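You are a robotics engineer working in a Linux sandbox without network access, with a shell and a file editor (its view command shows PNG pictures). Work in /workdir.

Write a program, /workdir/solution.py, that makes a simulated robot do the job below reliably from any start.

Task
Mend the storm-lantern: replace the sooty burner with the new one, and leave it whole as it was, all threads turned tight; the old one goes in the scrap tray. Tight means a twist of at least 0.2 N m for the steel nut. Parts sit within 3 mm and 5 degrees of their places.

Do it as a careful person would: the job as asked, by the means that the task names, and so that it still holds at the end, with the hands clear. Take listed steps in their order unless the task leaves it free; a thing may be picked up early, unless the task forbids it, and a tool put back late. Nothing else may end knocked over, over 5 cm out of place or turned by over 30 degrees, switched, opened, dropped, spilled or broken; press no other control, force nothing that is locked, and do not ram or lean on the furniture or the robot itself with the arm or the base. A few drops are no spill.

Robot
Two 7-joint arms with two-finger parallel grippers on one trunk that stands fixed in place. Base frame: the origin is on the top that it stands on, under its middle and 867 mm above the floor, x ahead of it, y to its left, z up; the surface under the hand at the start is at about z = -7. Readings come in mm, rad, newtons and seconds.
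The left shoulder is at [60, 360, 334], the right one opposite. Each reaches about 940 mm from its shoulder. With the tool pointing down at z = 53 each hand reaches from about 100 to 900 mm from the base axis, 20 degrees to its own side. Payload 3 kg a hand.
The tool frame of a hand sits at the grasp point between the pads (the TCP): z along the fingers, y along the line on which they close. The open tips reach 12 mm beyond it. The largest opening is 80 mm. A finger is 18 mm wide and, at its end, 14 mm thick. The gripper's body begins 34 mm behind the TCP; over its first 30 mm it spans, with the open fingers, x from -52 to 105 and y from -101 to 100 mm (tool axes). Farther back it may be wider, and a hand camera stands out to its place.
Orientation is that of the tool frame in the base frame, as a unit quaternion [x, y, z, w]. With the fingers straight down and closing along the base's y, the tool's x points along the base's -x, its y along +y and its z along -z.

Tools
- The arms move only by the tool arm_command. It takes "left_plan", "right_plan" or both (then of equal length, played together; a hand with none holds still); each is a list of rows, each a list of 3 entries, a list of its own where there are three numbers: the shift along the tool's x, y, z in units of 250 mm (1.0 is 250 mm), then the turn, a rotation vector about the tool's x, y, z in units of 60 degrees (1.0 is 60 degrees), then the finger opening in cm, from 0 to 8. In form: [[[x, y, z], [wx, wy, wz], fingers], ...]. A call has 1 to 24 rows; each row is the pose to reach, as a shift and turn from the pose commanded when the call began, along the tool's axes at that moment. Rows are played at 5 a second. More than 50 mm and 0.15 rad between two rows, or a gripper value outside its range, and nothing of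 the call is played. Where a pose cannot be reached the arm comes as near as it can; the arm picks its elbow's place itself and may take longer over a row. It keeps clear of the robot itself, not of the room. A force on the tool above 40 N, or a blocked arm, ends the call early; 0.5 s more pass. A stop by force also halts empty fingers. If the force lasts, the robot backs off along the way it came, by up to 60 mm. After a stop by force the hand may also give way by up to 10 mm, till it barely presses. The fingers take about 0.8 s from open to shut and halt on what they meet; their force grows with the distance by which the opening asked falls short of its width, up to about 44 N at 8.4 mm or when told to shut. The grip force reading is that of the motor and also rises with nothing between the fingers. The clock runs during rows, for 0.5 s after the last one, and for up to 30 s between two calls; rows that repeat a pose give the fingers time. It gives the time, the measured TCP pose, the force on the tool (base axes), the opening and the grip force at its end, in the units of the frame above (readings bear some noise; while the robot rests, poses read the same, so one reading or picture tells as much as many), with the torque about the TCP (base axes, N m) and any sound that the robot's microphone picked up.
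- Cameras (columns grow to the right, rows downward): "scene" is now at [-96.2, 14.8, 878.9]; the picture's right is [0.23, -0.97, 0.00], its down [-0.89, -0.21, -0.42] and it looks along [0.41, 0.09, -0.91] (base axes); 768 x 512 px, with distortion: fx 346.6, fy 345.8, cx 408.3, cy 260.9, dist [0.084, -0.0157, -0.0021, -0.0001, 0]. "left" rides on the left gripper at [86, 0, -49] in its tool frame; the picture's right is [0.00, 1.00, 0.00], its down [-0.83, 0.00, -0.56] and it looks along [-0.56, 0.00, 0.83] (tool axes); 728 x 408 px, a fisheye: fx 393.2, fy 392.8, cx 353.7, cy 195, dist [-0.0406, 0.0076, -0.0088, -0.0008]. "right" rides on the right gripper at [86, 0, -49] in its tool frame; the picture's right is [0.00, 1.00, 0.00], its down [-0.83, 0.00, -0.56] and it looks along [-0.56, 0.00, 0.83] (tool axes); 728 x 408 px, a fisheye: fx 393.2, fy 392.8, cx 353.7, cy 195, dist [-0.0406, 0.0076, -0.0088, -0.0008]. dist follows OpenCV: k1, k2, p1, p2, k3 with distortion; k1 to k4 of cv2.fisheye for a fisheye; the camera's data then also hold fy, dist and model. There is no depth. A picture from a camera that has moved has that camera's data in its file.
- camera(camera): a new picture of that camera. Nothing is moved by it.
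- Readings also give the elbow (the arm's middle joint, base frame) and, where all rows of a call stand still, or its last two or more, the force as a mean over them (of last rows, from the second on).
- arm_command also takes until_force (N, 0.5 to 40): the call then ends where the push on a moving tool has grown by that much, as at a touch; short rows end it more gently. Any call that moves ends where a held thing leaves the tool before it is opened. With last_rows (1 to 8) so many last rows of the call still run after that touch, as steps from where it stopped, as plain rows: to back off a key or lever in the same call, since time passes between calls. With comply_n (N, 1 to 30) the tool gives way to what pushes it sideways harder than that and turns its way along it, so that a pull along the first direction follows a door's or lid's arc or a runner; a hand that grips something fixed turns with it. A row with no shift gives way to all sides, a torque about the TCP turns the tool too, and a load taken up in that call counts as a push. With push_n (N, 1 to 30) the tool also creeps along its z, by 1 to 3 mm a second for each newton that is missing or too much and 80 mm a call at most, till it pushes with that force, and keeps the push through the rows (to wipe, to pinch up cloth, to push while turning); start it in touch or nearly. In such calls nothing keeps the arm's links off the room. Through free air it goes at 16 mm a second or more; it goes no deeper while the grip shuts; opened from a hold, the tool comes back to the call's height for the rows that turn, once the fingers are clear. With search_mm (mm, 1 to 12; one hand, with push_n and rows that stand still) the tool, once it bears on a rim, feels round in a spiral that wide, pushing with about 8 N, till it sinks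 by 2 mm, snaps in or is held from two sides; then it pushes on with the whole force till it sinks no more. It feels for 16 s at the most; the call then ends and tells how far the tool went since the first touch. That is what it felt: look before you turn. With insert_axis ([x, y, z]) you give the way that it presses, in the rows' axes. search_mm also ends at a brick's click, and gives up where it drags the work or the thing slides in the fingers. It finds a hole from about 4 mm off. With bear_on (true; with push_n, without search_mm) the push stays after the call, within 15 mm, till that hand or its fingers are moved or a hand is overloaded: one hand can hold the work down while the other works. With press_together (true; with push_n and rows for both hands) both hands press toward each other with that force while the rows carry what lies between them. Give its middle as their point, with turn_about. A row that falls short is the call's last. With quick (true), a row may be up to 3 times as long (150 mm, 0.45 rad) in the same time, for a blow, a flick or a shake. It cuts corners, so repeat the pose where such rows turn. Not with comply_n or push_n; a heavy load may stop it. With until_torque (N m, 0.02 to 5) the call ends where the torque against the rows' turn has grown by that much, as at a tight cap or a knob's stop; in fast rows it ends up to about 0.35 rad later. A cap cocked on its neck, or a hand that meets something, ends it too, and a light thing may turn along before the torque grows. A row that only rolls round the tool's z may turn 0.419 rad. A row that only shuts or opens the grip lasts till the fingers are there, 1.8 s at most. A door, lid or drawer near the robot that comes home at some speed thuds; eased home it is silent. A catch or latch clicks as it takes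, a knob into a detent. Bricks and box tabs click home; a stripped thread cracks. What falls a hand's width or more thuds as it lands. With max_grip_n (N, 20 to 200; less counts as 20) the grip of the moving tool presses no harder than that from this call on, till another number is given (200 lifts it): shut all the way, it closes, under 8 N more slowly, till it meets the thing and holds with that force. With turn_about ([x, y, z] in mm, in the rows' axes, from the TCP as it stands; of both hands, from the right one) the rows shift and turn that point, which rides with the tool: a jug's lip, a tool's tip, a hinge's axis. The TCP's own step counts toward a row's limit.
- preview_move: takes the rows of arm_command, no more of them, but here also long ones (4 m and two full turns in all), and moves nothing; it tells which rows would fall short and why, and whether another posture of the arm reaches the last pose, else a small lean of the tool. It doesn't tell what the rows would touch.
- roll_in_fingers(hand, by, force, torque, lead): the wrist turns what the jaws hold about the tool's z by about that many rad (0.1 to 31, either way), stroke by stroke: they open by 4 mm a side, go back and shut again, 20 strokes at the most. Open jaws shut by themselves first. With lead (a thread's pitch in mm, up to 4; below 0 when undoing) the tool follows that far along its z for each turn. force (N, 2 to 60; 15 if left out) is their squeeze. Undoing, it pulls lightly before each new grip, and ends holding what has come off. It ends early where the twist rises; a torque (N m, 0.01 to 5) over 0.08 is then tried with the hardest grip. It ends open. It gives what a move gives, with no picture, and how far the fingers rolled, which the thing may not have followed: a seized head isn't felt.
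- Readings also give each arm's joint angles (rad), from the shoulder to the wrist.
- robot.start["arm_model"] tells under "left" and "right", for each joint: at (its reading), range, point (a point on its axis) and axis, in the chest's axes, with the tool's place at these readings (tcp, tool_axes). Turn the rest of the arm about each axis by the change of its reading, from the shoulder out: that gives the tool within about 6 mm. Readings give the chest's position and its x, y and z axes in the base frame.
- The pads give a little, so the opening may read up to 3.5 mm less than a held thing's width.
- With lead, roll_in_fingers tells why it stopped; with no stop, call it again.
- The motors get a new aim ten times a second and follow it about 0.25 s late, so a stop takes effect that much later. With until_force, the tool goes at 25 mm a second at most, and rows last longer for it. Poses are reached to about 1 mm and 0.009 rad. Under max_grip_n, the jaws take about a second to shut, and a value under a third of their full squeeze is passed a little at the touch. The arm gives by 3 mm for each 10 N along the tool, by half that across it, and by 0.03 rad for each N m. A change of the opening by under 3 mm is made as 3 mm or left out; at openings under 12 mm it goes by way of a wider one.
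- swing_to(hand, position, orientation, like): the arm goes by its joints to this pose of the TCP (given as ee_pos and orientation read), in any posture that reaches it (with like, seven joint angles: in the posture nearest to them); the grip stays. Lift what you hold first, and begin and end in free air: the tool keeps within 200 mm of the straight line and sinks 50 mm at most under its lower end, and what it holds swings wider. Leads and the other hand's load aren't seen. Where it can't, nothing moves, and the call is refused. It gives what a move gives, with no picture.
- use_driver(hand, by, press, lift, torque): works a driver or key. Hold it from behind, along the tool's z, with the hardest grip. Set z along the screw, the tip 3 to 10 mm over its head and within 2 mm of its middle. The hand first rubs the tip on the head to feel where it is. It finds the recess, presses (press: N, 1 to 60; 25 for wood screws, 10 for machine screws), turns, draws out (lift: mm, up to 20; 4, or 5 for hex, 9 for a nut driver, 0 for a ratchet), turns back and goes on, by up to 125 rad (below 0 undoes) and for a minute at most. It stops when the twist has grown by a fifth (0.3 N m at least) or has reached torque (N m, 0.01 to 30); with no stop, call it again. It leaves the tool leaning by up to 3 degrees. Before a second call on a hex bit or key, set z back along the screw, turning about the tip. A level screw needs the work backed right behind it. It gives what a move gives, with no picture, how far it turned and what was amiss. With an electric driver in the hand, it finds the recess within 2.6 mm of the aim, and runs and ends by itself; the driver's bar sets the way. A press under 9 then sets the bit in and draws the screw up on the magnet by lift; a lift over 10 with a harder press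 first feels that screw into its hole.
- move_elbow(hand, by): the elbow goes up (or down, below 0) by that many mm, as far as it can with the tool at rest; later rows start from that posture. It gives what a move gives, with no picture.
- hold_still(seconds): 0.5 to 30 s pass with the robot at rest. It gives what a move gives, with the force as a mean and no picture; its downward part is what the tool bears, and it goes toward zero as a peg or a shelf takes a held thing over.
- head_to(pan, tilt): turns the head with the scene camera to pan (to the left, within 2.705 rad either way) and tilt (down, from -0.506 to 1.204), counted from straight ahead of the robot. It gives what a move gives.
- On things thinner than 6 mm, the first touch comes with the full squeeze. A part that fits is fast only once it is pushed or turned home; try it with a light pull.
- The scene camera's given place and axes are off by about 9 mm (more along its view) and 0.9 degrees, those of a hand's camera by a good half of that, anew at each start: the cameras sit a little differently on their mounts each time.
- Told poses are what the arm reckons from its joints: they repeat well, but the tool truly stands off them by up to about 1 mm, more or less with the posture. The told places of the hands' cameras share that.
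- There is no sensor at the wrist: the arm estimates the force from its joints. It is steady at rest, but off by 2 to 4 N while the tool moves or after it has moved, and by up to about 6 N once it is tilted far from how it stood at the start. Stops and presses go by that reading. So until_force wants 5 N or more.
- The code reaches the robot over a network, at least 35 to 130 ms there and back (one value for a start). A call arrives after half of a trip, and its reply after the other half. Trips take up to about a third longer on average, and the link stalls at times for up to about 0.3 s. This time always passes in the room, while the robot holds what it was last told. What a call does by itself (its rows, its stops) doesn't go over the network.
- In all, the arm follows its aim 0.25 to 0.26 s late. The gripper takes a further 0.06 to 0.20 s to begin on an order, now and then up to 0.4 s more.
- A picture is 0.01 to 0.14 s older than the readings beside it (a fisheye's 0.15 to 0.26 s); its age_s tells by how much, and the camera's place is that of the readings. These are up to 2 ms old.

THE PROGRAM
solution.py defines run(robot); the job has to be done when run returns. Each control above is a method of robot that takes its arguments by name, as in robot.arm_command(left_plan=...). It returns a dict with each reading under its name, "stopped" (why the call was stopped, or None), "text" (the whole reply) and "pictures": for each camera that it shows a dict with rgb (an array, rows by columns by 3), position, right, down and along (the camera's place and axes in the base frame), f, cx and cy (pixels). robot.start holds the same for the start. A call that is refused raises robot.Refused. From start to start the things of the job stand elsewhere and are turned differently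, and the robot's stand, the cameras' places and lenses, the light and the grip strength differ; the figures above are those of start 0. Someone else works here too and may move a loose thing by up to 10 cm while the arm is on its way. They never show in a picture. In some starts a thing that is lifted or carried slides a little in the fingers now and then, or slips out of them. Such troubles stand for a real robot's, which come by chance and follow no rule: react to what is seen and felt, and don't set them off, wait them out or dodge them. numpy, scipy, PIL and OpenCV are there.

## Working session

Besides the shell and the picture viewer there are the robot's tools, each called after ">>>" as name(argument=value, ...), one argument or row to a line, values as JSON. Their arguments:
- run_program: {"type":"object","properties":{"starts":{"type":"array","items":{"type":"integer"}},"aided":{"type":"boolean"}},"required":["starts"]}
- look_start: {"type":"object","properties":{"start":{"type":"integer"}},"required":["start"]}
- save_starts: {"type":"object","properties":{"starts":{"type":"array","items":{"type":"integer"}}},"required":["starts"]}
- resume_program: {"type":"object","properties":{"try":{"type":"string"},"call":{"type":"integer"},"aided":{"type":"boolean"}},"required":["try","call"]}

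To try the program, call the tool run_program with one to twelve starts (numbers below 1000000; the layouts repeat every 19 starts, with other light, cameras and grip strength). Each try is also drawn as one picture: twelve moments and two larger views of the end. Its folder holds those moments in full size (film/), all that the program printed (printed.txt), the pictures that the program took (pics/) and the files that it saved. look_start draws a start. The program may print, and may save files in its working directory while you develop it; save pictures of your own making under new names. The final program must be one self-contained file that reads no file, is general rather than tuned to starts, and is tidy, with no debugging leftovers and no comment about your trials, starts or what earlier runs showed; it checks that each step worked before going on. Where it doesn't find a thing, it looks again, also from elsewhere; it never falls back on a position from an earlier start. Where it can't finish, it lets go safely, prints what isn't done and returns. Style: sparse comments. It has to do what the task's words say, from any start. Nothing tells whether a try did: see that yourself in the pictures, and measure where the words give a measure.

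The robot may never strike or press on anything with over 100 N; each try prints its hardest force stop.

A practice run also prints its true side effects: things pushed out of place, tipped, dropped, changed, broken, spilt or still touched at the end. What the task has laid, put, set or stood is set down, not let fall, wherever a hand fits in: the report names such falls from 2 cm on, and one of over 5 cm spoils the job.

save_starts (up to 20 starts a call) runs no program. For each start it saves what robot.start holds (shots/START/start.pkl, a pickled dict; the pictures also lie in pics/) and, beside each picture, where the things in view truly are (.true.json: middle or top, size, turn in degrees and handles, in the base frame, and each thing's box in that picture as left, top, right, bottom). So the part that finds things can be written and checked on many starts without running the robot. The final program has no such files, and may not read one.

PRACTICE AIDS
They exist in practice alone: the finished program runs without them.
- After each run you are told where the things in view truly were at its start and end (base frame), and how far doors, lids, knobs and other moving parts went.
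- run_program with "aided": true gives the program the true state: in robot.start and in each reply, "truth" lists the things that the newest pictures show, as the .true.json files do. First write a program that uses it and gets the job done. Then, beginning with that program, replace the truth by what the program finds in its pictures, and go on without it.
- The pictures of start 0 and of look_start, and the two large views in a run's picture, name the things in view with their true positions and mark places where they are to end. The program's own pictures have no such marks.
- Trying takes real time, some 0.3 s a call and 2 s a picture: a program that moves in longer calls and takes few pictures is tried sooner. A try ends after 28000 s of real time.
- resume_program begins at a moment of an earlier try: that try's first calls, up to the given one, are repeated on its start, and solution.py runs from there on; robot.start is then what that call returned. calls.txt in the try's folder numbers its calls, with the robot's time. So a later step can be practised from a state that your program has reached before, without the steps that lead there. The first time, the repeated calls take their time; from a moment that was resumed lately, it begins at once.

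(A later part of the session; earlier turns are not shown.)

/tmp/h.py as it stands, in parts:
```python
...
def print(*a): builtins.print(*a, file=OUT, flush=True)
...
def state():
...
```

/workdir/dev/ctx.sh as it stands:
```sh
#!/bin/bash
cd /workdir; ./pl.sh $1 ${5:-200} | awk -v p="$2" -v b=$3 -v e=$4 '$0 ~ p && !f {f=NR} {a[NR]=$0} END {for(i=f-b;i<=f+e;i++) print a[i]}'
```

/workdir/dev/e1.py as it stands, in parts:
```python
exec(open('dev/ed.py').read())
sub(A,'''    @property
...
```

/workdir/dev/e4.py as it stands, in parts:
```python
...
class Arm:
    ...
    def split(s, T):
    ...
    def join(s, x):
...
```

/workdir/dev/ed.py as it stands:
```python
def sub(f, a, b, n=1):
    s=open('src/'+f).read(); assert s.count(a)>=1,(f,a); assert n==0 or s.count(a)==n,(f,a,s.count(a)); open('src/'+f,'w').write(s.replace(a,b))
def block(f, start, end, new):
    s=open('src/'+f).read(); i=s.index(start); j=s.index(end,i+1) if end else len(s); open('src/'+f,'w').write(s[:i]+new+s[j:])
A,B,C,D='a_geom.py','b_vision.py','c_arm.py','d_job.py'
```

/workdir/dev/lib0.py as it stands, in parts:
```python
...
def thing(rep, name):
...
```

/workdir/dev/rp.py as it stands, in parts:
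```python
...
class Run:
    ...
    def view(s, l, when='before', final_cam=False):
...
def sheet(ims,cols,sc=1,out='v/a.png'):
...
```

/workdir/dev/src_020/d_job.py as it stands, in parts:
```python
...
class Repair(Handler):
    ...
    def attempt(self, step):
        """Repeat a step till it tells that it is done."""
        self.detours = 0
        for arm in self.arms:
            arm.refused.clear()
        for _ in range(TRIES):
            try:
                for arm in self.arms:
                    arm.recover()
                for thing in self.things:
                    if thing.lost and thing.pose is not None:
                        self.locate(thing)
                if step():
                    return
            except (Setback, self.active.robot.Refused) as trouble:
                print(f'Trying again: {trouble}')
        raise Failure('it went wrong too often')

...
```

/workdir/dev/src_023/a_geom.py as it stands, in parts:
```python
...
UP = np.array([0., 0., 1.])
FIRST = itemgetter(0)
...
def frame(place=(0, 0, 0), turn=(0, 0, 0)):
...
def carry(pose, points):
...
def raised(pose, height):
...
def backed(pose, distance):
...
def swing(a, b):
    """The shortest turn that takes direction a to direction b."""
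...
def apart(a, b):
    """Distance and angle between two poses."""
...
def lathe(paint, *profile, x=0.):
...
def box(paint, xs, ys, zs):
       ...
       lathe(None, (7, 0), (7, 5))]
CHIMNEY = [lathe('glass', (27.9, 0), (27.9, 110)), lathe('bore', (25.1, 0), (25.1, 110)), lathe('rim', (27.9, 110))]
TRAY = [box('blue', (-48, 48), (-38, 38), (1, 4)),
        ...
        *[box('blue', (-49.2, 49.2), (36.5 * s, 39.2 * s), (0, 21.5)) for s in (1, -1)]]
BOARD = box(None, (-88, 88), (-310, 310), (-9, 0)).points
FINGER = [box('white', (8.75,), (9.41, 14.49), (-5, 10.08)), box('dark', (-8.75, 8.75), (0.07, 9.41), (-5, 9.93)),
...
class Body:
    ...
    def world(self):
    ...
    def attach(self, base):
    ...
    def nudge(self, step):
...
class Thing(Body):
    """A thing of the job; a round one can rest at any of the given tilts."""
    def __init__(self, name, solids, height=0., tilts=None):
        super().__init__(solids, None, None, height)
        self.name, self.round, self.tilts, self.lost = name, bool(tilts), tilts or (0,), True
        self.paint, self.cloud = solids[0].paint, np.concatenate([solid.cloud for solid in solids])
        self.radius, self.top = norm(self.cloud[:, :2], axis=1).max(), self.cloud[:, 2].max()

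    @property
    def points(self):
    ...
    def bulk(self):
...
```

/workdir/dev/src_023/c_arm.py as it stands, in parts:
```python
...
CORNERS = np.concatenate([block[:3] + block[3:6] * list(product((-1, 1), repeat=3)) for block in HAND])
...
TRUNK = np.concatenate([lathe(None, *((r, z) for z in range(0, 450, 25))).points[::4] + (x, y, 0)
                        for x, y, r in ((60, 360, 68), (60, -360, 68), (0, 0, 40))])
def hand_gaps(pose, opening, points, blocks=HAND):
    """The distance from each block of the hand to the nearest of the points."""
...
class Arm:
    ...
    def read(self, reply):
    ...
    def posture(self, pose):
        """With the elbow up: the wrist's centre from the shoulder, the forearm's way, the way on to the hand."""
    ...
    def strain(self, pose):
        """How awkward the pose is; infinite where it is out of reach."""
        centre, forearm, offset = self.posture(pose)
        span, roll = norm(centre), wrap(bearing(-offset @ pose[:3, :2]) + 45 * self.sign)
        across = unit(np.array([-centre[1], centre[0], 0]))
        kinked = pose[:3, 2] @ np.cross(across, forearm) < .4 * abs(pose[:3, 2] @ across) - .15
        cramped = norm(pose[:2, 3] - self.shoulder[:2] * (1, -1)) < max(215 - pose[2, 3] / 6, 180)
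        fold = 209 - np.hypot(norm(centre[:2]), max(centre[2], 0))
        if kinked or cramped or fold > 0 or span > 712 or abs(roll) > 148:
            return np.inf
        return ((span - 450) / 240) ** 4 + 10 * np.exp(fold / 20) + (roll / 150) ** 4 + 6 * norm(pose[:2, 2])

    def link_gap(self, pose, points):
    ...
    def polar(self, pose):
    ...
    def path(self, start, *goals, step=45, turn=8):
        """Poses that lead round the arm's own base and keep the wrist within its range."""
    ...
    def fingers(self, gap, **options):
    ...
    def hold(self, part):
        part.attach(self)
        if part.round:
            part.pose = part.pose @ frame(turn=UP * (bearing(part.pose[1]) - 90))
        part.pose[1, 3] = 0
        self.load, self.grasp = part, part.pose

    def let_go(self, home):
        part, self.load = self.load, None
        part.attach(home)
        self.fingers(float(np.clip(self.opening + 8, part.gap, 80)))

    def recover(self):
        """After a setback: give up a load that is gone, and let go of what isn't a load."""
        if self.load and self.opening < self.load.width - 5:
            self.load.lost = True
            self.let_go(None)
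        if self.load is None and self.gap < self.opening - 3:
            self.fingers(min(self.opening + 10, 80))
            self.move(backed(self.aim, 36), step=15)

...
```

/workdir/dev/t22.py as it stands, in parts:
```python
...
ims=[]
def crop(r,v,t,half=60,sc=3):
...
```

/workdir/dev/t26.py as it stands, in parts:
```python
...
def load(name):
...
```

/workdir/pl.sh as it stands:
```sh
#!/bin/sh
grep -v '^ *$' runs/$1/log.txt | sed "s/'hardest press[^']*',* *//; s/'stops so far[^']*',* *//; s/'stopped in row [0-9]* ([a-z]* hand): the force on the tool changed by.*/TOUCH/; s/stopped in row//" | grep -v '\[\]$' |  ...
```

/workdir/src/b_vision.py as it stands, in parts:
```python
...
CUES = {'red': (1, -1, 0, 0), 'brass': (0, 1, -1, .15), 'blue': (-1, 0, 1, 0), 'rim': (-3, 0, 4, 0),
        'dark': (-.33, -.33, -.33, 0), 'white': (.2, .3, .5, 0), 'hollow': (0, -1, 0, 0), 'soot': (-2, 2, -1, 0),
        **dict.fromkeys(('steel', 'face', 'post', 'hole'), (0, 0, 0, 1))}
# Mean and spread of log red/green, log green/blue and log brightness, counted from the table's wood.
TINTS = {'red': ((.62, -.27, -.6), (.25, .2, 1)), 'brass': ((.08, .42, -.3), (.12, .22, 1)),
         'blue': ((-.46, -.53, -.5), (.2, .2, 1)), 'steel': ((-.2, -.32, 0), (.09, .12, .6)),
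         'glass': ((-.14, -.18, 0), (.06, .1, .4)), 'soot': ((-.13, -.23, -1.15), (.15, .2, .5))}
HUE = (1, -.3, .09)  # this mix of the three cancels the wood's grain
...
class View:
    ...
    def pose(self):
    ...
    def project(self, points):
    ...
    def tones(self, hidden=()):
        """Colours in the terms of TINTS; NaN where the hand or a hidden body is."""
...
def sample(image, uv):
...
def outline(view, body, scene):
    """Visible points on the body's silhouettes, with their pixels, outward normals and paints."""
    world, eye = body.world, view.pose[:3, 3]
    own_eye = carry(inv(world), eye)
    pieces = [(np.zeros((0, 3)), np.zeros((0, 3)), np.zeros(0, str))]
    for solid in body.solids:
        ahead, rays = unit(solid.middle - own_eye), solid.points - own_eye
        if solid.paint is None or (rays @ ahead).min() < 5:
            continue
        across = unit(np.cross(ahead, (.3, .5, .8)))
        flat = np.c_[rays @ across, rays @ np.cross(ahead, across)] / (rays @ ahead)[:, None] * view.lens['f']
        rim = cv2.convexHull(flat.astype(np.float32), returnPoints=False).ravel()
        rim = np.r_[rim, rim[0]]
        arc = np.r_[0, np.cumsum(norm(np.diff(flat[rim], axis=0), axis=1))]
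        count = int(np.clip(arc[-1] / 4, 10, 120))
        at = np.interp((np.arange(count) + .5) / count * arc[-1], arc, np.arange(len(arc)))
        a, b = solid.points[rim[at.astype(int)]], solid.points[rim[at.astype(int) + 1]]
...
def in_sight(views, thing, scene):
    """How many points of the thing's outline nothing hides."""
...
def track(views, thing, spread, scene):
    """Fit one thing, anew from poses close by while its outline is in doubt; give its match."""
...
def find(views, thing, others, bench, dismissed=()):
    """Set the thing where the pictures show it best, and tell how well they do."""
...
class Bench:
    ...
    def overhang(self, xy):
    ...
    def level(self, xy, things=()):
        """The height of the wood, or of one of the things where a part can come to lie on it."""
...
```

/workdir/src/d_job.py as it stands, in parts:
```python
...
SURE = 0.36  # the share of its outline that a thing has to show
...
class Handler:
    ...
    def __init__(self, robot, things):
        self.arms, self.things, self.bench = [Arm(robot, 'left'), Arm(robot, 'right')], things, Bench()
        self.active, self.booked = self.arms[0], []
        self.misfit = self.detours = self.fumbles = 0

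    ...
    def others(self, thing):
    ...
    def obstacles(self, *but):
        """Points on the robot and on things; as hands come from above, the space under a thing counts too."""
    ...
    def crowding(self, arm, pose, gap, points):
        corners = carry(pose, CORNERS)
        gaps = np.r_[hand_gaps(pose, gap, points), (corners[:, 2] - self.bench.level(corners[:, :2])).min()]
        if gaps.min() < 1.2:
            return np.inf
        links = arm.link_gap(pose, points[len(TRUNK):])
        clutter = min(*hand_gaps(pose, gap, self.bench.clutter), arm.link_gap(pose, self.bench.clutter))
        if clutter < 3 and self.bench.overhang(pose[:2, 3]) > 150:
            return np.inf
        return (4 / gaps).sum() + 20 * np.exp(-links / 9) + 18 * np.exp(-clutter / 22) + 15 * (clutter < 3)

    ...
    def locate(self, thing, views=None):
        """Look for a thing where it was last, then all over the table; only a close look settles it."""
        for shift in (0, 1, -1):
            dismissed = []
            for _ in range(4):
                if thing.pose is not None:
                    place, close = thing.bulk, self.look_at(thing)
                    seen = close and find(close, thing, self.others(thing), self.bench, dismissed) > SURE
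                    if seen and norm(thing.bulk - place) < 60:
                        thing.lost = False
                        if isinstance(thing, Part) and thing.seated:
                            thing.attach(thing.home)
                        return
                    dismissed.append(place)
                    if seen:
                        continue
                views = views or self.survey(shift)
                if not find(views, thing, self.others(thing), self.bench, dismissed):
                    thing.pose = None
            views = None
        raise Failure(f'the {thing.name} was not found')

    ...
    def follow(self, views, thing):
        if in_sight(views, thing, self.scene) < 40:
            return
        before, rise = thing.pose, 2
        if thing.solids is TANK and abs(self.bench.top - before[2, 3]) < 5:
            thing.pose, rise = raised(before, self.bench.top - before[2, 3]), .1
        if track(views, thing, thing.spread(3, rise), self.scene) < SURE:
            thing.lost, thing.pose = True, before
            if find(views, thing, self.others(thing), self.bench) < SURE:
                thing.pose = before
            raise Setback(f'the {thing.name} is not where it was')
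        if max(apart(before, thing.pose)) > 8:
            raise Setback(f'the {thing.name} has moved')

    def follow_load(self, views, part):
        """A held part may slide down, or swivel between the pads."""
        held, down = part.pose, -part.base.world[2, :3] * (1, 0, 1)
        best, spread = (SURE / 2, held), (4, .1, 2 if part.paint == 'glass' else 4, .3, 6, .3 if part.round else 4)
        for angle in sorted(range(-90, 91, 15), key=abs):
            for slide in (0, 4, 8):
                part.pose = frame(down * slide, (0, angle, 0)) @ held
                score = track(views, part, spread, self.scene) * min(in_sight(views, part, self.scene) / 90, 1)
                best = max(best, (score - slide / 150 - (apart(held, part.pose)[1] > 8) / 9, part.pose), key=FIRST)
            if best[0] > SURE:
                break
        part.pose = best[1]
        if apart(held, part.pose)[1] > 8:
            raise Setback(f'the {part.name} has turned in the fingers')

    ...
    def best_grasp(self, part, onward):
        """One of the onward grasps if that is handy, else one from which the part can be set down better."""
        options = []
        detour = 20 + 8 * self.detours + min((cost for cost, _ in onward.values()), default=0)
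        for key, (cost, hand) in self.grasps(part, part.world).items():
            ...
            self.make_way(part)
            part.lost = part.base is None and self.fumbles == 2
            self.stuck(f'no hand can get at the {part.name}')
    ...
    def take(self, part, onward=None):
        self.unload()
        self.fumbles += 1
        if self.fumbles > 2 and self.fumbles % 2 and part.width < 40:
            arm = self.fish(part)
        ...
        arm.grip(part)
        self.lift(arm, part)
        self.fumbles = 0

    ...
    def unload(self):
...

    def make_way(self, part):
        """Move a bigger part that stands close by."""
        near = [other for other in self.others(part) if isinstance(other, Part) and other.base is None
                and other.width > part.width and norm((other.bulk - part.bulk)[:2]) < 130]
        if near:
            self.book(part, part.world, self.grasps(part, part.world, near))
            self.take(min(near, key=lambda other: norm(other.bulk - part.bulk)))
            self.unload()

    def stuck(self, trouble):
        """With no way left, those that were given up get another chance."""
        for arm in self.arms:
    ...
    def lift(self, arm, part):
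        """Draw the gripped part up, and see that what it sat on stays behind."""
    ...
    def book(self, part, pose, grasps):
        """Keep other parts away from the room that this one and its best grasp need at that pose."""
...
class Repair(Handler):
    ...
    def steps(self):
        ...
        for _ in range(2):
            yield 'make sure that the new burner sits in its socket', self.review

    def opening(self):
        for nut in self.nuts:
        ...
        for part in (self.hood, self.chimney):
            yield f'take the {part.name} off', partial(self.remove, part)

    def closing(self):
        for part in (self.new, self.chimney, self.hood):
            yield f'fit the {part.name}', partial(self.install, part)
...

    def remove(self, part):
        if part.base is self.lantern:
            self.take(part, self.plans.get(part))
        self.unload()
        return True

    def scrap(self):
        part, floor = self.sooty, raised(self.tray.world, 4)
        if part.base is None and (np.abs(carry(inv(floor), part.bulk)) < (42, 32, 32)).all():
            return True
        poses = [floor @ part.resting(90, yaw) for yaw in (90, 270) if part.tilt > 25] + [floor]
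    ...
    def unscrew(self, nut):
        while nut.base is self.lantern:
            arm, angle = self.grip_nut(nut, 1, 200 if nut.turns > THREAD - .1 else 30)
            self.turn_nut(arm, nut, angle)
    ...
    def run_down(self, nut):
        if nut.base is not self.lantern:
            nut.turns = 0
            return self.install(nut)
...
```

```bash
cd /workdir && dev/ctx.sh 023_start64 'did not go' 21 9 250 | cut -c1-230; python - <<'E'
exec(open('dev/rp.py').read())
r=Run('023_start53'); v=r.view(136,'after'); j=r.job; a=r.arm
p=raised(v.tool,-70); c,f,o=a.posture(p); print(p[:3,3],p[:3,2],c+a.shoulder,f,a.polar(p))
print(a.link_gap(p,j.obstacles()[len(TRUNK):]),a.link_gap(p,j.bench.clutter),hand_gaps(p,48,j.bench.clutter),hand_gaps(p,48,j.obstacles()))
print([(x['name'],x.get('centre',x.get('top')),x['size']) for x in r.pics[0]['truth']+r.pics[3]['truth'] if 'centre' in x and norm(np.array(x['centre'][:2])-(c+a.shoulder)[:2])<260])
E
```

```text
 704.2 watch #381 l new burner [167 -22 25] err [0.8 0.5 0.4] s0.59
 711.2 grip #386 l [167.8 -21.4 34.6] off [-0. 0.1 0.2] yaw -72 lean 0 w 32.9 gf 25.7 f [1.3 -0.7 -1.6] elb 611 new burner [167 -22 25] err [0.8 0.5 0.4]
 718.0 watch #392 l lantern [225 -184 95] err [-0. -0.2 -0.] yaw -69 e0.2 s0.68 | new burner [224 -185 226] err [0.9 0.4 -0.3] s0.57 rel [0.1 0. 0.1]
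 720.4 watch #394 l lantern [225 -184 95] err [0.5 0.2 -0.1] yaw -69 e0.3 s0.62 | new burner [224 -184 84] err [1.1 -0.6 -0.2] tilt 4/0 s0.48 rel [0.5 0. 0.4]
 725.5 #398 left [225.3 -184.1 81.5] f [-0.2, 0.3, 1.4] [TOUCH
 726.9 watch #400 l lantern [225 -185 95] err [0.8 0.7 -0.] yaw -69 e-0.0 s0.64 | new burner [225 -183 84] err [0.4 -0.1 0.6] tilt 1/4 s0.48 rel [1. 0. 0.1]
 730.4 #402 left [225.6 -186.7 86.9] f [2.1, 1.2, -1.7] [TOUCH
 731.6 watch #404 l lantern [226 -185 95] err [-0.2 0.7 -0.1] yaw -69 e-0.1 s0.66 | new burner [225 -186 83] err [0. 0.6 0.7] tilt 1/4 s0.48 rel [1. 0. 0.1]
 734.5 #406 left [225.8 -184.3 88.2] f [1.9, 1.9, -0.1] [TOUCH
 735.6 watch #408 l lantern [226 -185 95] err [-0. 0.8 -0.1] yaw -69 e-0.1 s0.64 | new burner [226 -183 84] err [0.1 -0. 0.7] tilt 1/5 s0.49 rel [1.3 0. 0.]
 740.5 #412 left [227.8 -187.5 87.7] f [1.8, 1.7, -1.4] [TOUCH
 741.7 watch #414 l lantern [226 -185 95] err [-0.2 0.8 -0.1] yaw -69 e-0.5 s0.66 | new burner [227 -186 84] err [0.2 -0.1 0.3] tilt 1/4 s0.48 rel [1. 0. 0.1]
 746.4 #418 left [224.8 -185.1 83.6] f [0.4, 1.3, -0.3] [TOUCH
 747.6 watch #420 l lantern [226 -185 95] err [0.7 0.7 -0.1] yaw -70 e-0.2 s0.65 | new burner [224 -184 84] err [0.3 0.2 0.] tilt 2/4 s0.49 rel [1. 0. 0.2]
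 752.5 #424 left [225.7 -187.8 85.8] f [1.5, 1.8, -0.9] [TOUCH
 753.7 watch #426 l lantern [226 -185 95] err [1. 0.8 -0.] yaw -70 e0.1 s0.65 | new burner [226 -187 84] err [0.6 0.4 0.4] tilt 1/3 s0.47 rel [0.8 0. 0.2]
 758.1 #429 left [227.2 -184.3 81.5] f [-1.8, -1.4, -0.1] [TOUCH
 759.5 watch #431 l lantern [227 -185 95] err [-0.1 0.6 -0.1] yaw -70 e-0.0 s0.63 | new burner [227 -181 84] err [0.8 -0.2 0.5] tilt 1/2 s0.51 rel [0.9 0. 0.1]
 771.2 watch #436 l new burner [339 -80 84] err [0.6 0.3 -0.4] tilt 4/5 s0.59 rel [0.3 0. 0.3]
 776.6 #438 left [340.2 -80.8 25.7] f [1.5, 1.1, 0.4] [TOUCH
 779.1 watch #441 l new burner [340 -82 16] err [0.1 0.4 0.5] tilt 2/0 s0.58
Trying again: the new burner did not go into its place
 787.9 watch #446 l new burner [340 -82 16] err [0. 0.4 -0.3] tilt 2/0 s0.55
 794.9 grip #451 l [340.1 -81.9 24.9] off [0.2 -0.6 0.2] yaw -150 lean 4 w 33.0 gf 25.1 f [0.9 1.6 -1.4] elb 568 new burner [340 -82 16] err [0. 0.4 -0.3] tilt 2/0
 800.6 watch #456 l lantern [227 -185 95] err [-0.2 1.2 -0.1] yaw -70 e0.1 s0.68 | new burner [224 -179 229] err [1. -2.2 -1.5] tilt 0/2 s0.45 rel [-1.9 0.9 0.7]
 803.4 watch #458 l lantern [227 -185 95] err [-0.1 1.1 -0.1] yaw -70 e-0.3 s0.62 | new burner [226 -181 88] err [0.5 -1.3 -1.2] tilt 2/3 s0.40 rel [-1.1 0.8 0.3]
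 808.9 #462 left [226.8 -182.3 82.2] f [2.0, 1.0, -0.4] [TOUCH
 810.3 watch #464 l lantern [227 -185 95] err [-0.2 1. -0.1] yaw -70 e-0.3 s0.61 | new burner [226 -182 85] err [0.2 -1.2 -0.2] tilt 1/3 s0.39 rel [-1. 0.8 0.1]
 815.3 #467 left [226.7 -184.8 79.3] f [2.0, 2.8, 2.3] [TOUCH
 816.7 watch #469 l lantern [226 -185 95] err [0. 1.1 -0.1] yaw -71 e0.0 s0.61 | new burner [226 -184 85] err [0.5 -1.1 -0.5] tilt 1/2 s0.38 rel [-1.1 0.8 0.2]
 820.6 #471 left [225.6 -182. 83.7] f [0.5, -0.2, 1.9] [TOUCH
[359.1 -18.9   9.8] [-0.7  0.4 -0.7] [ 428.5 -130.5  192.3] [ 0.2  0.1 -1. ] [453.7  48.8   9.8  24.6  42.6 -30. ]
109.35282614430596 -5.518005485377948 [ 79.5  37.1   0.   41.4 111.7  84.9  12.9   0. ] [ 67.   23.6  41.2 103.8 108.9 110.7 117.7 120.9]Traceback (most recent call last):
  File "<stdin>", line 5, in <module>
KeyError: 'size'
```

```bash
cd /workdir && cat > dev/t31.py <<'E'
import glob,re,sys
for d in sorted(sum((glob.glob(f'runs/{a}_start*') for a in sys.argv[1:]),[])):
    try: L=open(d+'/log.txt').read().split('\n')
    except: continue
    out=[]
    for name in ('new burner','chimney','hood','nut'):
        n=0; first=''
        for k,l in enumerate(L[:-1]):
            if 'watch' in l and '| '+name in l and 'lantern' in l and 'changed by' in L[k+1] and k+2<len(L) and '| '+name in L[k+2] and re.search(r'rel \[ *-?\d\.\d* +-?\d\.\d* +-?\d\d?\.\d* *\]',L[k+2]):
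                n+=1; first=first or re.sub(' +',' ',l.split('|')[1].split('err')[1].split('rel')[0])
        if n: out.append(f'{name} x{n} {first}')
    if out: print(d[5:],'; '.join(out))
E
python dev/t31.py '01[5-9]' '02*'; ls -d runs/01[5-9]_* runs/02* | wc -l
```

```text
016_start25 nut x3  [-0.6 0.2 0.3] tilt 0/1 s0.83 
016_start31 hood x6  [ 0.3 -0.1 0.3] yaw -59 e2.7 tilt 0/3 s0.27 ; nut x4  [-0. -0.5 -0.7] tilt 0/1 s0.82 
016_start36 new burner x1  [-0.6 -0.6 -1. ] tilt 1/1 s0.54 ; chimney x7  [ 1.1 -0.7 1.8] s0.55 
019_start38 nut x1  [-0.1 0.7 -0.4] tilt 0/1 s0.69 
019_start42 nut x2  [ 0.7 -0.6 0.2] tilt 2/3 s0.75 
019_start43 new burner x1  [-0.2 0.9 -1.7] s0.55 
019_start49 new burner x1  [ 0.7 0. -1.3] s0.62 ; nut x1  [-0.6 0.5 -0.8] tilt 0/1 s0.79 
020_start60 nut x1  [ 0. -0.8 0. ] tilt 0/1 s0.81 
020_start61 nut x1  [-0.8 0.4 -0.1] s0.79 
020_start68 new burner x1  [-0.3 0.3 -0.5] tilt 1/1 s0.55 
023_start58 nut x3  [-1.5 -5.9 -9.4] tilt 0/172 s0.49 
023_start64 new burner x22  [ 1.1 -0.6 -0.2] tilt 4/0 s0.48 
65
```

```bash
cd /workdir && ./pl.sh 023_start64 230 | sed -n '/did not go/,/DONE/p' | tail -n +10 | sed 's/lantern \[[^]]*\]//' | cut -c1-170 | awk 'NR<8 || NR>17'; cat > /tmp/v.py <<'E'
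__name__='x'
exec(open('dev/t22.py').read())
r=Run('023_start64')
for n in (392,394,458,400):
    v=r.view(n,'after'); ims+=crop(r,v,r.job.new,110,2)
sheet(ims,4,.8)
E
python /tmp/v.py
```

```text
 820.6 #471 left [225.6 -182. 83.7] f [0.5, -0.2, 1.9] [TOUCH
 821.8 watch #473 l  err [-0.3 0.7 -0.1] yaw -71 e-0.1 s0.61 | new burner [227 -182 85] err [-0. -0.9 -0.7] tilt 1/2 s0.41 rel [-1.1 0.8 0.1]
 825.6 #475 left [226.8 -183.3 84.] f [0.9, 0.9, 0.9] [TOUCH
 826.8 watch #477 l  err [-0.1 0.9 -0.1] yaw -71 e-0.0 s0.61 | new burner [226 -184 85] err [0.7 -1.1 -0.6] tilt 2/3 s0.42 rel [-1. 0.7 0.1]
 831.3 #480 left [224.7 -183.2 83.7] f [0.0, -0.8, -0.2] [TOUCH
 832.5 watch #482 l  err [-0. 1.2 -0.1] yaw -71 e-0.1 s0.58 | new burner [224 -183 85] err [0.8 -0.6 -0.7] tilt 1/3 s0.44 rel [-0.9 0.7 -0.1]
 837.7 #486 left [225.5 -185.4 83.9] f [1.5, -1.4, 1.1] [TOUCH
 886.1 watch #519 l  err [-0. 1.3 -0.1] yaw -71 e0.2 s0.62 | new burner [225 -182 88] err [0.6 -0.7 -1.2] tilt 1/2 s0.37 rel [-1.7 0.9 0.6]
 891.5 #523 left [225.5 -182.4 83.1] f [1.1, -0.1, -1.7] [TOUCH
 892.9 watch #525 l  err [-0.3 0.9 -0.1] yaw -71 e0.1 s0.60 | new burner [226 -182 85] err [0.2 -1.3 -0.3] tilt 1/3 s0.39 rel [-1.5 0.8 0.5]
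 897.0 #527 left [225.1 -183.9 83.1] f [1.9, -0.7, 1.2] [TOUCH
 898.3 watch #529 l  err [-0.2 1.2 -0.1] yaw -71 e-0.1 s0.58 | new burner [225 -184 85] err [0.6 -0.6 -0.4] tilt 3/4 s0.42 rel [-1. 0.8 0.1]
 903.7 #533 left [225.5 -182.6 82.3] f [0.7, -0.2, 0.5] [TOUCH
 905.1 watch #535 l  err [-0. 1.1 -0.1] yaw -71 e-0.1 s0.60 | new burner [226 -183 84] err [0.5 -0.1 0.1] tilt 1/2 s0.42 rel [-0.8 0.7 -0.]
 909.2 #537 left [226.8 -184.2 81.5] f [2.9, -0.1, 0.5] [TOUCH
 910.6 watch #539 l  err [-0. 0.9 -0.1] yaw -71 e-0.0 s0.62 | new burner [226 -184 84] err [0.7 -0.4 -0.5] tilt 2/3 s0.44 rel [-0.9 0.7 0.]
 916.0 #543 left [225.3 -183. 82.8] f [2.4, 0.4, -1.4] [TOUCH
 917.4 watch #545 l  err [-0.2 1. -0.1] yaw -71 e-0.1 s0.62 | new burner [224 -184 85] err [0.8 -0.1 -0.6] tilt 2/3 s0.43 rel [-0.9 0.7 0.1]
 921.7 #547 left [225.2 -184.8 80.3] f [1.3, 0.4, 2.2] [TOUCH
 923.1 watch #549 l  err [-0.1 1. -0.1] yaw -71 e-0.0 s0.63 | new burner [225 -186 85] err [0.1 0. -0.2] tilt 1/1 s0.43 rel [-0.9 0.7 -0.]
 928.3 #553 left [226.2 -181.2 83.2] f [0.2, 1.0, -1.0] [TOUCH
 929.5 watch #555 l  err [0.1 1.1 -0.1] yaw -71 e-0.0 s0.60 | new burner [225 -181 85] err [0.8 -1. -0.6] tilt 1/3 s0.45 rel [-1. 0.6 0.]
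 939.7 watch #560 l new burner [338 -79 85] err [0.5 -0.5 -1.] tilt 3/3 s0.50 rel [-0.7 0.6 0.2]
 945.1 #562 left [338.6 -81.1 25.3] f [0.4, 1.8, 0.0] [TOUCH
 947.9 watch #565 l new burner [338 -81 16] err [-0. 0.1 0.7] tilt 2/0 s0.57
Trying again: the new burner did not go into its place
 957.0 watch #570 l new burner [338 -81 16] err [-0.4 0.2 -0.2] tilt 2/0 s0.55
 964.1 grip #575 l [337.9 -80.3 24.8] off [0.4 0.2 -0.] yaw -149 lean 4 w 33.2 gf 25.4 f [2.2 -0.7 -0.5] elb 567 new burner [338 -81 16] err [-0.4 0.2 -0.2] tilt 2/0
 971.8 swing l [1.2 0.1 0.1 2.1 -0. 0.9 -0.5] [225 -183 264] 
 972.9 watch #583 l  err [0.3 0.3 -0.] yaw -71 e-0.0 s0.69 | new burner [225 -184 227] err [1.1 -1.7 -1.5] tilt 1/2 s0.43 rel [-1.9 0.9 0.4]
 975.5 watch #585 l  err [-0.2 0.7 -0.] yaw -71 e-0.0 s0.62 | new burner [226 -183 85] err [0.2 -1.4 -1.1] tilt 2/2 s0.37 rel [-2.1 0.9 0.4]
 982.4 #589 left [225.5 -181.7 79.1] f [1.4, -1.0, -1.2] [TOUCH
 983.8 watch #591 l  err [0.7 1. -0.1] yaw -72 e0.0 s0.63 | new burner [225 -182 85] err [0.6 -1.7 -0.3] tilt 2/5 s0.38 rel [-1.4 0.9 0.1]
 992.0 watch #597 l  err [0.3 0.9 -0.1] yaw -72 e0.1 s0.66 | new burner [224 -184 64] err [0.2 0.3 0.2] s0.35 rel [0.4 -0. 71.]
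 992.0 DONE #597 install ['new burner'] real 1343
```

View /workdir/v/a.png

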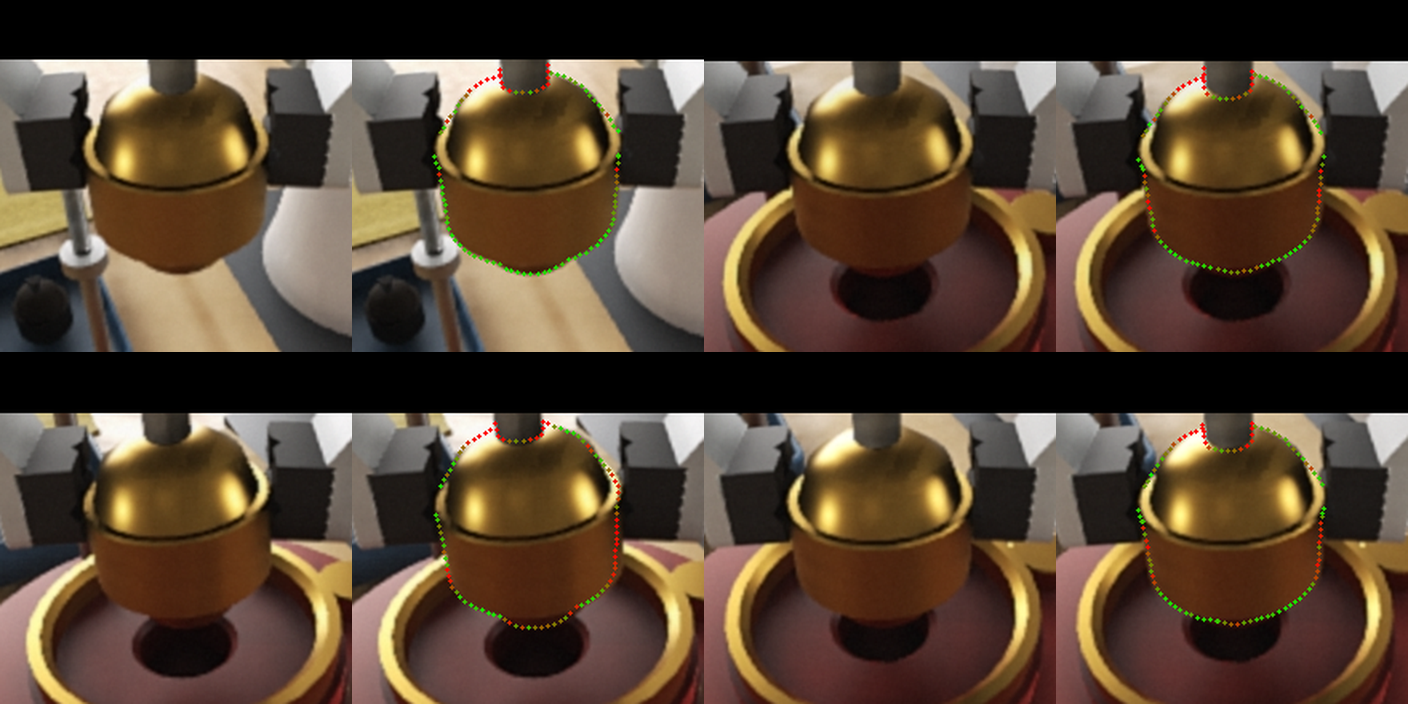

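```bash
cd /workdir && python - <<'E'
import json,glob,numpy as np
for s in range(19):
    T=[]
    for f in glob.glob(f'shots/{s}/**/*.true.json',recursive=True):
        d=json.load(open(f)); T+=d if isinstance(d,list) else d.get('things',[])
    g=lambda n:next((x for x in T if n in x['name']),None)
    L,N,S=g('tank'),g('new burner'),g('stand')
    c=lambda x:np.array(x.get('centre',x.get('top')))
    if s==0: print(sorted({x['name'] for x in T}),S)
    print(s,c(L),'burner z over board %.0f'%(c(N)[2]-23-c(L)[2]+92.7), S and ('stand dist %.0f z %.0f'%(np.linalg.norm((c(S)-c(N))[:2]),c(S)[2]-c(L)[2]+92.7),S['name'],c(S)))
E
```

```text
['filter tap', 'gas button', 'glass chimney', 'new burner', 'nut cracker lever', 'pecan', 'pressing cup', 'red lantern hood', 'red lantern tank', 'scrap', 'soda bottle', 'soda maker', 'soda maker head', 'sooty burner', 'steel nut'] None
0 [242. 142.  95.] burner z over board -0 None
1 [248. -30.  99.] burner z over board -0 None
2 [ 234. -166.   98.] burner z over board -0 None
3 [273. 106.  94.] burner z over board -0 None
4 [224. 190.  98.] burner z over board -0 None
5 [258.  32. 100.] burner z over board -0 None
6 [292. -80.  99.] burner z over board -0 None
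7 [ 225. -183.   97.] burner z over board -0 None
8 [276.  38.  99.] burner z over board -0 None
9 [ 219. -134.   95.] burner z over board -0 None
10 [ 238. -118.  101.] burner z over board -0 None
11 [260.  55.  98.] burner z over board -16 ('stand dist 730 z 64', 'filter stand', array([ 761., -299.,   69.]))
12 [237. -95.  98.] burner z over board -0 None
13 [226.  -2.  99.] burner z over board 1 None
14 [243. -84.  96.] burner z over board -0 None
15 [230. 151.  93.] burner z over board -16 None
16 [293. 372. 100.] burner z over board -9 None
17 [250.   7.  97.] burner z over board -0 ('stand dist 901 z 64', 'filter stand', array([ 767., -399.,   68.]))
18 [249. 109. 101.] burner z over board -0 None
```

```bash
cd /workdir && cat > dev/t32.py <<'E'
__name__='x'
exec(open('dev/t22.py').read())
import os,re
seen={}
for d in sorted(glob.glob('runs/0[12]*_start*'))[::-1]:
    name=d[5:]; s=int(name.split('start')[1])%19
    if s in seen or not os.path.exists(d+'/log.txt'): continue
    m=re.search(r'located #(\d+)\s+new burner',open(d+'/log.txt').read())
    if not m: continue
    seen[s]=name,int(m.group(1))
for s in sorted(seen):
    name,n=seen[s]; r=Run(name); v=r.view(n); im=crop(r,v,r.job.new,140,1)[0]; ImageDraw.Draw(im).text((3,3),f'{s} {name}'); ims.append(im)
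sheet(ims,5)
print(seen)
E
python dev/t32.py
```

```text
{8: ('023_start65', 77), 7: ('023_start64', 75), 6: ('023_start63', 117), 5: ('023_start62', 73), 1: ('023_start58', 80), 0: ('023_start57', 80), 16: ('023_start54', 270), 15: ('023_start53', 76), 12: ('023_start50', 73), 11: ('020_start68', 74), 9: ('020_start66', 78), 4: ('020_start61', 85), 3: ('020_start60', 80), 18: ('020_start56', 73), 17: ('020_start55', 80), 14: ('020_start52', 76), 13: ('020_start51', 82), 10: ('019_start48', 68), 2: ('019_start40', 75)}
```

View /workdir/v/a.png

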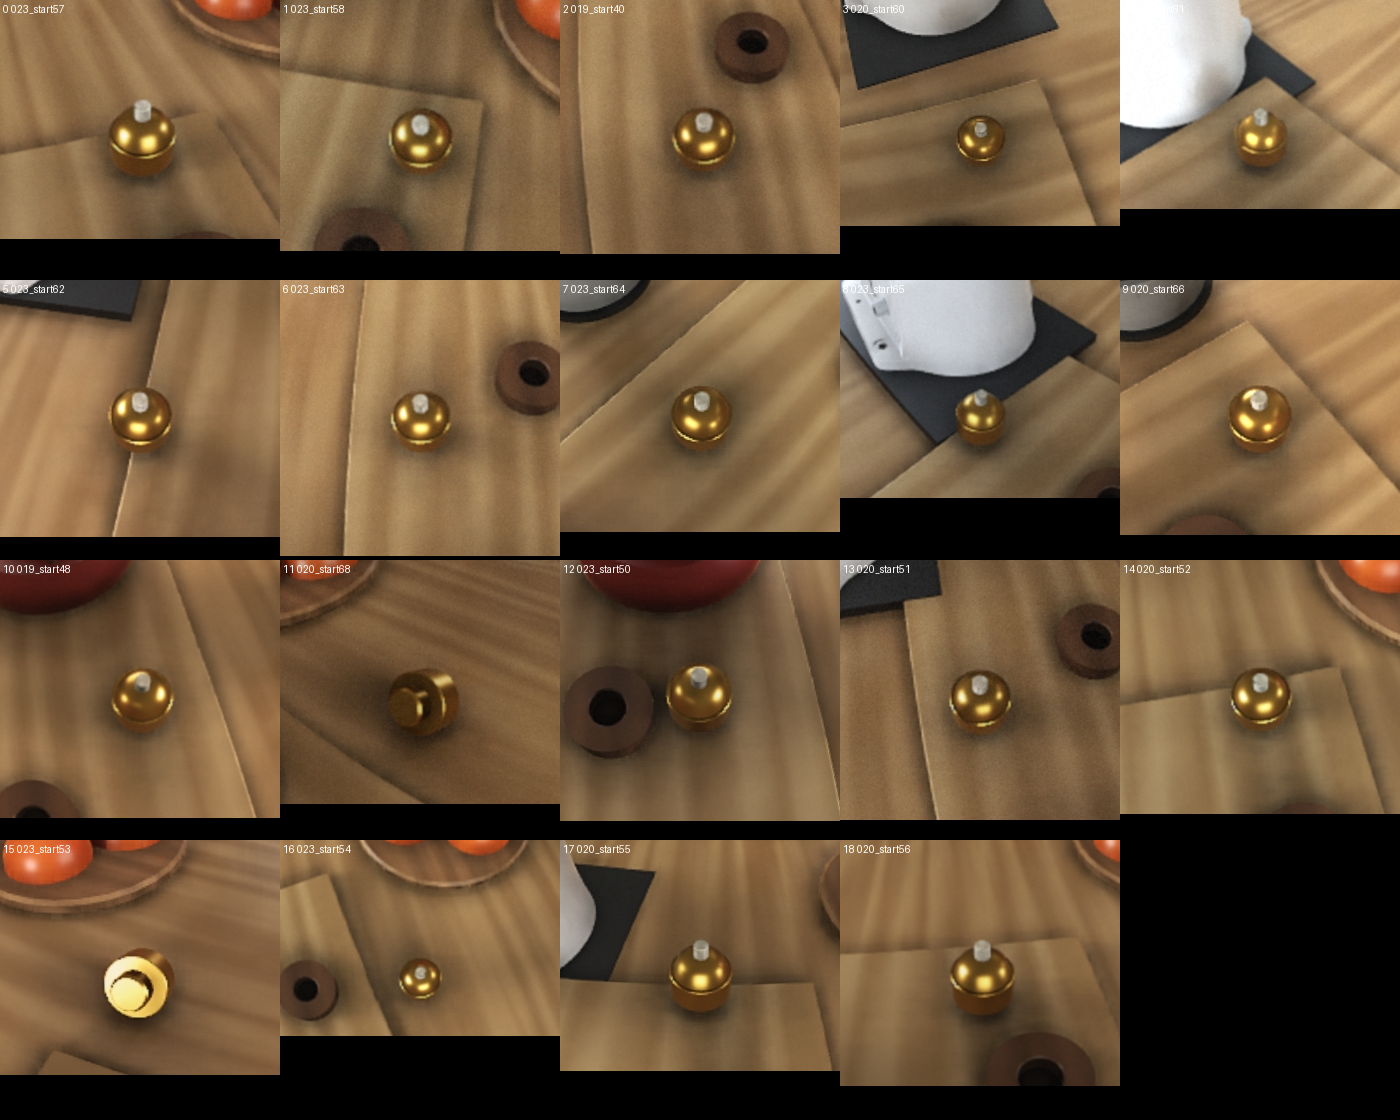

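```bash
cd /workdir && cat > /tmp/e.py <<'E'
exec(open('dev/ed.py').read())
block(A,"NUT = [","CHIMNEY =","""NUT = [lathe('steel', (13.5, 4), (13.5, 15)), lathe('steel', (8, 0), (8, 4)),
       *[lathe('face', (13.5, z)) for z in (3.98, 15.02)],
       *[lathe('dark', (3.1, z)) for z in (-.05, 15.05)] * 3]  # the bore counts thrice: it tells the two sides apart
""")
sub(A,"BOARD = box(","STAND = [lathe('brown', (26, 0), (26, 14)), lathe('dark', (9.5, 14.05))]\nBOARD = box(")
sub(A,"""        self.radius, self.top = norm(self.cloud[:, :2], axis=1).max(), self.cloud[:, 2].max()
""","""        self.radius, self.top = norm(self.cloud[:, :2], axis=1).max(), self.cloud[:, 2].max()
        self.dropped, self.fumbles = False, 0
""")
sub(B,"""        'dark': (-.33, -.33, -.33, 0), 'white': (.2, .3, .5, 0), 'hollow': (0, -1, 0, 0), 'soot': (-2, 2, -1, 0),
""","""        'white': (.2, .3, .5, 0), 'hollow': (0, -1, 0, 0), 'soot': (-2, 2, -1, 0),
        **dict.fromkeys(('dark', 'brown'), (-.33, -.33, -.33, 0)),
""")
sub(B,"""'soot': ((-.13, -.23, -1.15), (.15, .2, .5))}""","""'soot': ((-.13, -.23, -1.15), (.15, .2, .5)),
         'brown': ((.13, -.17, -.85), (.08, .12, .4))}""")
sub(B,"""        if solid.paint is None or (rays @ ahead).min() < 5:
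""","""        edge_on = solid.faces is None and solid.paint in ('face', 'dark') and abs(ahead[2]) < .2
        if solid.paint is None or edge_on or (rays @ ahead).min() < 5:
""")
sub(C,"""        cramped = norm(pose[:2, 3] - self.shoulder[:2] * (1, -1)) < max(215 - pose[2, 3] / 6, 180)
""","""        cramped = norm(backed(pose, 90)[:2, 3] - self.shoulder[:2] * (1, -1)) < max(215 - pose[2, 3] / 6, 180)
""")
sub(C,"""        self.load, self.grasp = part, part.pose
""","""        self.load, self.grasp, part.dropped = part, part.pose, False
""")
sub(C,"""        part.attach(home)
        self.fingers(""","""        part.attach(home)
        if part.tilt < 10:
            part.nudge(np.r_[0, 0, 0, swing(part.pose[:3, 2], UP)])
        self.fingers(""")
sub(C,"self.load.lost = True","self.load.lost = self.load.dropped = True")
sub(D,"self.misfit = self.detours = self.fumbles = 0","self.misfit = self.detours = 0")
sub(D,"""        corners = carry(pose, CORNERS)
""","""        corners = carry(pose, np.r_[CORNERS, list(product((-9.5, 9.5), (-gap / 2 - 20, gap / 2 + 20), (10.5,)))])
""")
sub(D,"+ 15 * (clutter < 3)","+ 45 * (clutter < 3)")
sub(D,"""            dismissed = []
""","""            dismissed = [thing.bulk] if thing.fumbles == 5 and not shift else []
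""")
sub(D,"""        if track(views, thing, thing.spread(3, rise), self.scene) < SURE:
            thing.lost, thing.pose = True, before
""","""        score = track(views, thing, thing.spread(3, rise), self.scene)
        if isinstance(thing, Nut):
            this_side_up, thing.pose = thing.pose, thing.pose @ frame(2 * thing.solids[0].middle, (180, 0, 0))
            if track(views, thing, thing.spread(3, rise), self.scene) < score + .05:
                thing.pose = this_side_up
        if score < SURE:
            thing.lost, thing.pose = True, before
""")
block(D,"        best, spread = (SURE / 2, held)","        part.pose = best[1]","""        best = SURE / 2, held
        for angle in sorted(range(-90, 91, 15), key=abs):
            for slide, swivel in product((0, 4, 8), (6,) if angle else (.3, 6)):
                part.pose = frame(down * slide, (0, angle, 0)) @ held
                spread = 4, .1, 2 if part.paint == 'glass' else 4, .3, swivel, .3 if part.round else 4
                score = track(views, part, spread, self.scene) * min(in_sight(views, part, self.scene) / 90, 1)
                doubt = (slide + swivel) / 150 + (apart(held, part.pose)[1] > 8) / 12
                best = max(best, (score - doubt, part.pose), key=FIRST)
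            if best[0] > SURE:
                break
""")
sub(D,"part.lost = part.base is None and self.fumbles == 2","part.lost = part.base is None and part.fumbles == 2")
sub(D,"""        self.fumbles += 1
        if self.fumbles > 2 and self.fumbles % 2 and part.width < 40:""","""        part.fumbles += 1
        if part.fumbles > 2 and part.fumbles % 2 and part.width < 40:""")
sub(D,"        self.lift(arm, part)\n        self.fumbles = 0","        self.lift(arm, part)\n        part.fumbles = 0")
sub(D,"self.detours = self.fumbles = 0","self.detours = 0")
block(D,"    def make_way","    def stuck",'''    def make_way(self, part):
        """Move a bigger part that keeps the hands from this one."""
        near = [other for other in self.others(part) if isinstance(other, Part) and other.base is None
                and other.width > part.width and norm((other.bulk - part.bulk)[:2]) < 130]
        grasps = self.grasps(part, part.world, near)
        if len(grasps) > len(self.grasps(part, part.world)):
            self.book(part, part.world, grasps)
            self.take(min(near, key=lambda other: norm(other.bulk - part.bulk) - other.width))
            self.unload()

''')
sub(D,"""            yield 'make sure that the new burner sits in its socket', self.review
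""","""            yield 'make sure that the new burner sits in its socket', self.review
        yield 'make sure that the sooty burner is still in the tray', self.scrap
""")
sub(D,"""            yield f'take the {part.name} off', partial(self.remove, part)
""","""            yield f'take the {part.name} off', partial(self.remove, part)
        for nut in self.nuts:
            yield 'clear a nut out of the way', partial(self.remove, nut, 0)
""")
block(D,"    def remove","    def scrap",'''    def remove(self, part, height=100):
        """Set a part aside if it is on the lantern, or lies on something that is more than that high."""
        under = self.bench.level(part.bulk[:2], self.others(part))
        if part.base is self.lantern or part.base is None and min(under, part.bulk[2]) > self.bench.top + height:
            self.take(part, self.plans.get(part))
        self.unload()
        return True

''')
sub(D,"""        if part.base is None and (np.abs(carry(inv(floor), part.bulk)) < (42, 32, 32)).all():
            return True""","""        inside = part.base is None and (np.abs(carry(inv(floor), part.bulk)) < (42, 32, 32)).all()
        if inside and (not part.dropped or part.fumbles > 3):
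            return True""")
sub(D,"""        if part.base is self.lantern:
            return True
        if part.base is None:
            self.take(part, self.grasps(part, part.goal))""","""        if part.base is self.lantern and not part.dropped:
            return True
        if part.base not in self.arms:
            self.take(part, self.grasps(part, part.goal))""")
sub(D,"        while nut.base is self.lantern:\n","        while nut.base is self.lantern and not nut.dropped:\n")
sub(D,"""        if nut.base is not self.lantern:
            nut.turns = 0""","""        if nut.base is not self.lantern or nut.dropped:
            nut.turns = 0""")
E
python /tmp/e.py; cat > dev/t33.py <<'E'
__name__='x'
exec(open('dev/t22.py').read())
runs='023_start65 023_start64 023_start63 023_start62 023_start58 023_start57 023_start54 023_start53 023_start50 020_start68 020_start66 020_start61 020_start60 020_start56 020_start55 020_start52 020_start51 019_start48 019_start40'.split()
for name in runs:
    r=Run(name); j=r.job
    V=[r.view(l,final_cam=True) for l in r.pics[:4]]
    r.state(next(l for l in r.pics if 'after' in l)['before'])
    st=Thing('stand',STAND,tilts=(0,)); t=time.time(); s=find(V,st,j.scene,j.bench)
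    if st.pose is None: print(name,'none'); continue
    v=min(V,key=lambda v:norm(v.pose[:3,3]-st.bulk)); st.lost=False
    print(name,'%.2f'%s,st.world[:3,3],'top %.1f over %.0f'%(j.bench.top,j.bench.overhang(st.bulk[:2])),100*sample(v.tones(),v.project(carry(st.world,[[(18,0,14),(0,18,14),(0,-18,14)]]))).mean(1)[0],'%.0fs'%(time.time()-t)); ims.append(crop(r,v,st,50,2)[1])
sheet(ims,7)
E
python dev/t33.py
```

```text
023_start65 0.55 [277.  310.3  -1.1] top -0.7 over -54 [  9.4  -7.9 -79.7] 1s
023_start64 0.54 [221.6  99.3   1.6] top 2.3 over -54 [  8.6  -7.3 -58.6] 1s
023_start63 0.53 [282.9 157.9   2.4] top 2.0 over -53 [  9.4  -7.8 -60.4] 1s
023_start62 0.54 [304.2 299.9  -1.2] top -0.5 over -51 [  8.6  -8.  -82.9] 1s
023_start58 0.49 [282.1 117.6   4.4] top 4.2 over -54 [  9.7  -7.5 -56.3] 1s
023_start57 0.54 [317.  330.8   6.3] top 6.0 over -52 [  6.2  -8.7 -70.1] 1s
023_start54 0.51 [347.5 565.4   2.3] top -0.8 over -53 [ 10.3  -6.6 -67.3] 1s
023_start53 0.49 [262.8 279.4   2. ] top 0.5 over -54 [  7.7 -10.4 -83.8] 1s
023_start50 none
020_start68 0.76 [258.8 352.8   2.4] top 1.8 over -52 [  6.1 -10.6 -72. ] 2s
020_start66 0.63 [217.1  -5.5   1.4] top 3.6 over -54 [  7.8  -8.3 -69.9] 2s
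020_start61 0.66 [257.1 313.9   6.1] top 5.8 over -56 [  8.2  -8.8 -81.6] 2s
020_start60 0.76 [317.2 290.3   8.1] top 6.8 over -53 [  8.6  -9.1 -83.4] 2s
020_start56 0.73 [295.1 353.9   1.3] top 1.6 over -55 [  7.3 -10.  -76. ] 1s
020_start55 0.76 [253.3 223.3   8.1] top 7.6 over -55 [ 10.1  -7.1 -64.3] 3s
020_start52 0.73 [273.   59.4   8.3] top 8.1 over -52 [  9.   -7.  -56.6] 3s
020_start51 0.79 [254.3 199.7  -1.3] top -1.1 over -55 [  8.9  -7.3 -64.3] 2s
019_start48 0.74 [261.2  99.9   4.2] top 2.2 over -52 [  8.9  -7.1 -57.1] 3s
019_start40 0.76 [263.3  84.2   0.3] top 1.4 over -53 [  9.1  -8.1 -61.8] 3s
```

```bash
cd /workdir && sed -i "s/'brown': ((.13, -.17, -.85), (.08, .12, .4))/'brown': ((.085, -.085, -.7), (.05, .08, .3))/" src/b_vision.py && python dev/t33.py | cut -c1-60
```

```text
023_start65 0.55 [277.  310.3  -1.1] top -0.7 over -54 [  9.
023_start64 0.54 [221.6  99.3   1.6] top 2.3 over -54 [  8.6
023_start63 0.53 [282.9 157.9   2.4] top 2.0 over -53 [  9.4
023_start62 0.54 [304.2 299.9  -1.2] top -0.5 over -51 [  8.
023_start58 0.49 [282.1 117.6   4.4] top 4.2 over -54 [  9.7
023_start57 0.54 [317.  330.8   6.3] top 6.0 over -52 [  6.2
023_start54 0.51 [347.5 565.4   2.3] top -0.8 over -53 [ 10.
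023_start53 0.49 [262.8 279.4   2. ] top 0.5 over -54 [  7.7
023_start50 0.42 [237.2  52.9   5.3] top 5.0 over -55 [  7.4
020_start68 0.76 [258.8 352.8   2.4] top 1.8 over -52 [  6.1
020_start66 0.63 [217.1  -5.5   1.4] top 3.6 over -54 [  7.8
020_start61 0.66 [257.1 313.9   6.1] top 5.8 over -56 [  8.2
020_start60 0.76 [317.2 290.3   8.1] top 6.8 over -53 [  8.6
020_start56 0.73 [295.1 353.9   1.3] top 1.6 over -55 [  7.3
020_start55 0.76 [253.3 223.3   8.1] top 7.6 over -55 [ 10.1
020_start52 0.73 [273.1  59.4   8.3] top 8.1 over -52 [  9. 
020_start51 0.79 [254.3 199.7  -1.3] top -1.1 over -55 [  8.
019_start48 0.74 [261.2  99.9   4.2] top 2.2 over -52 [  8.9
019_start40 0.76 [263.3  84.2   0.3] top 1.4 over -53 [  9.1
```

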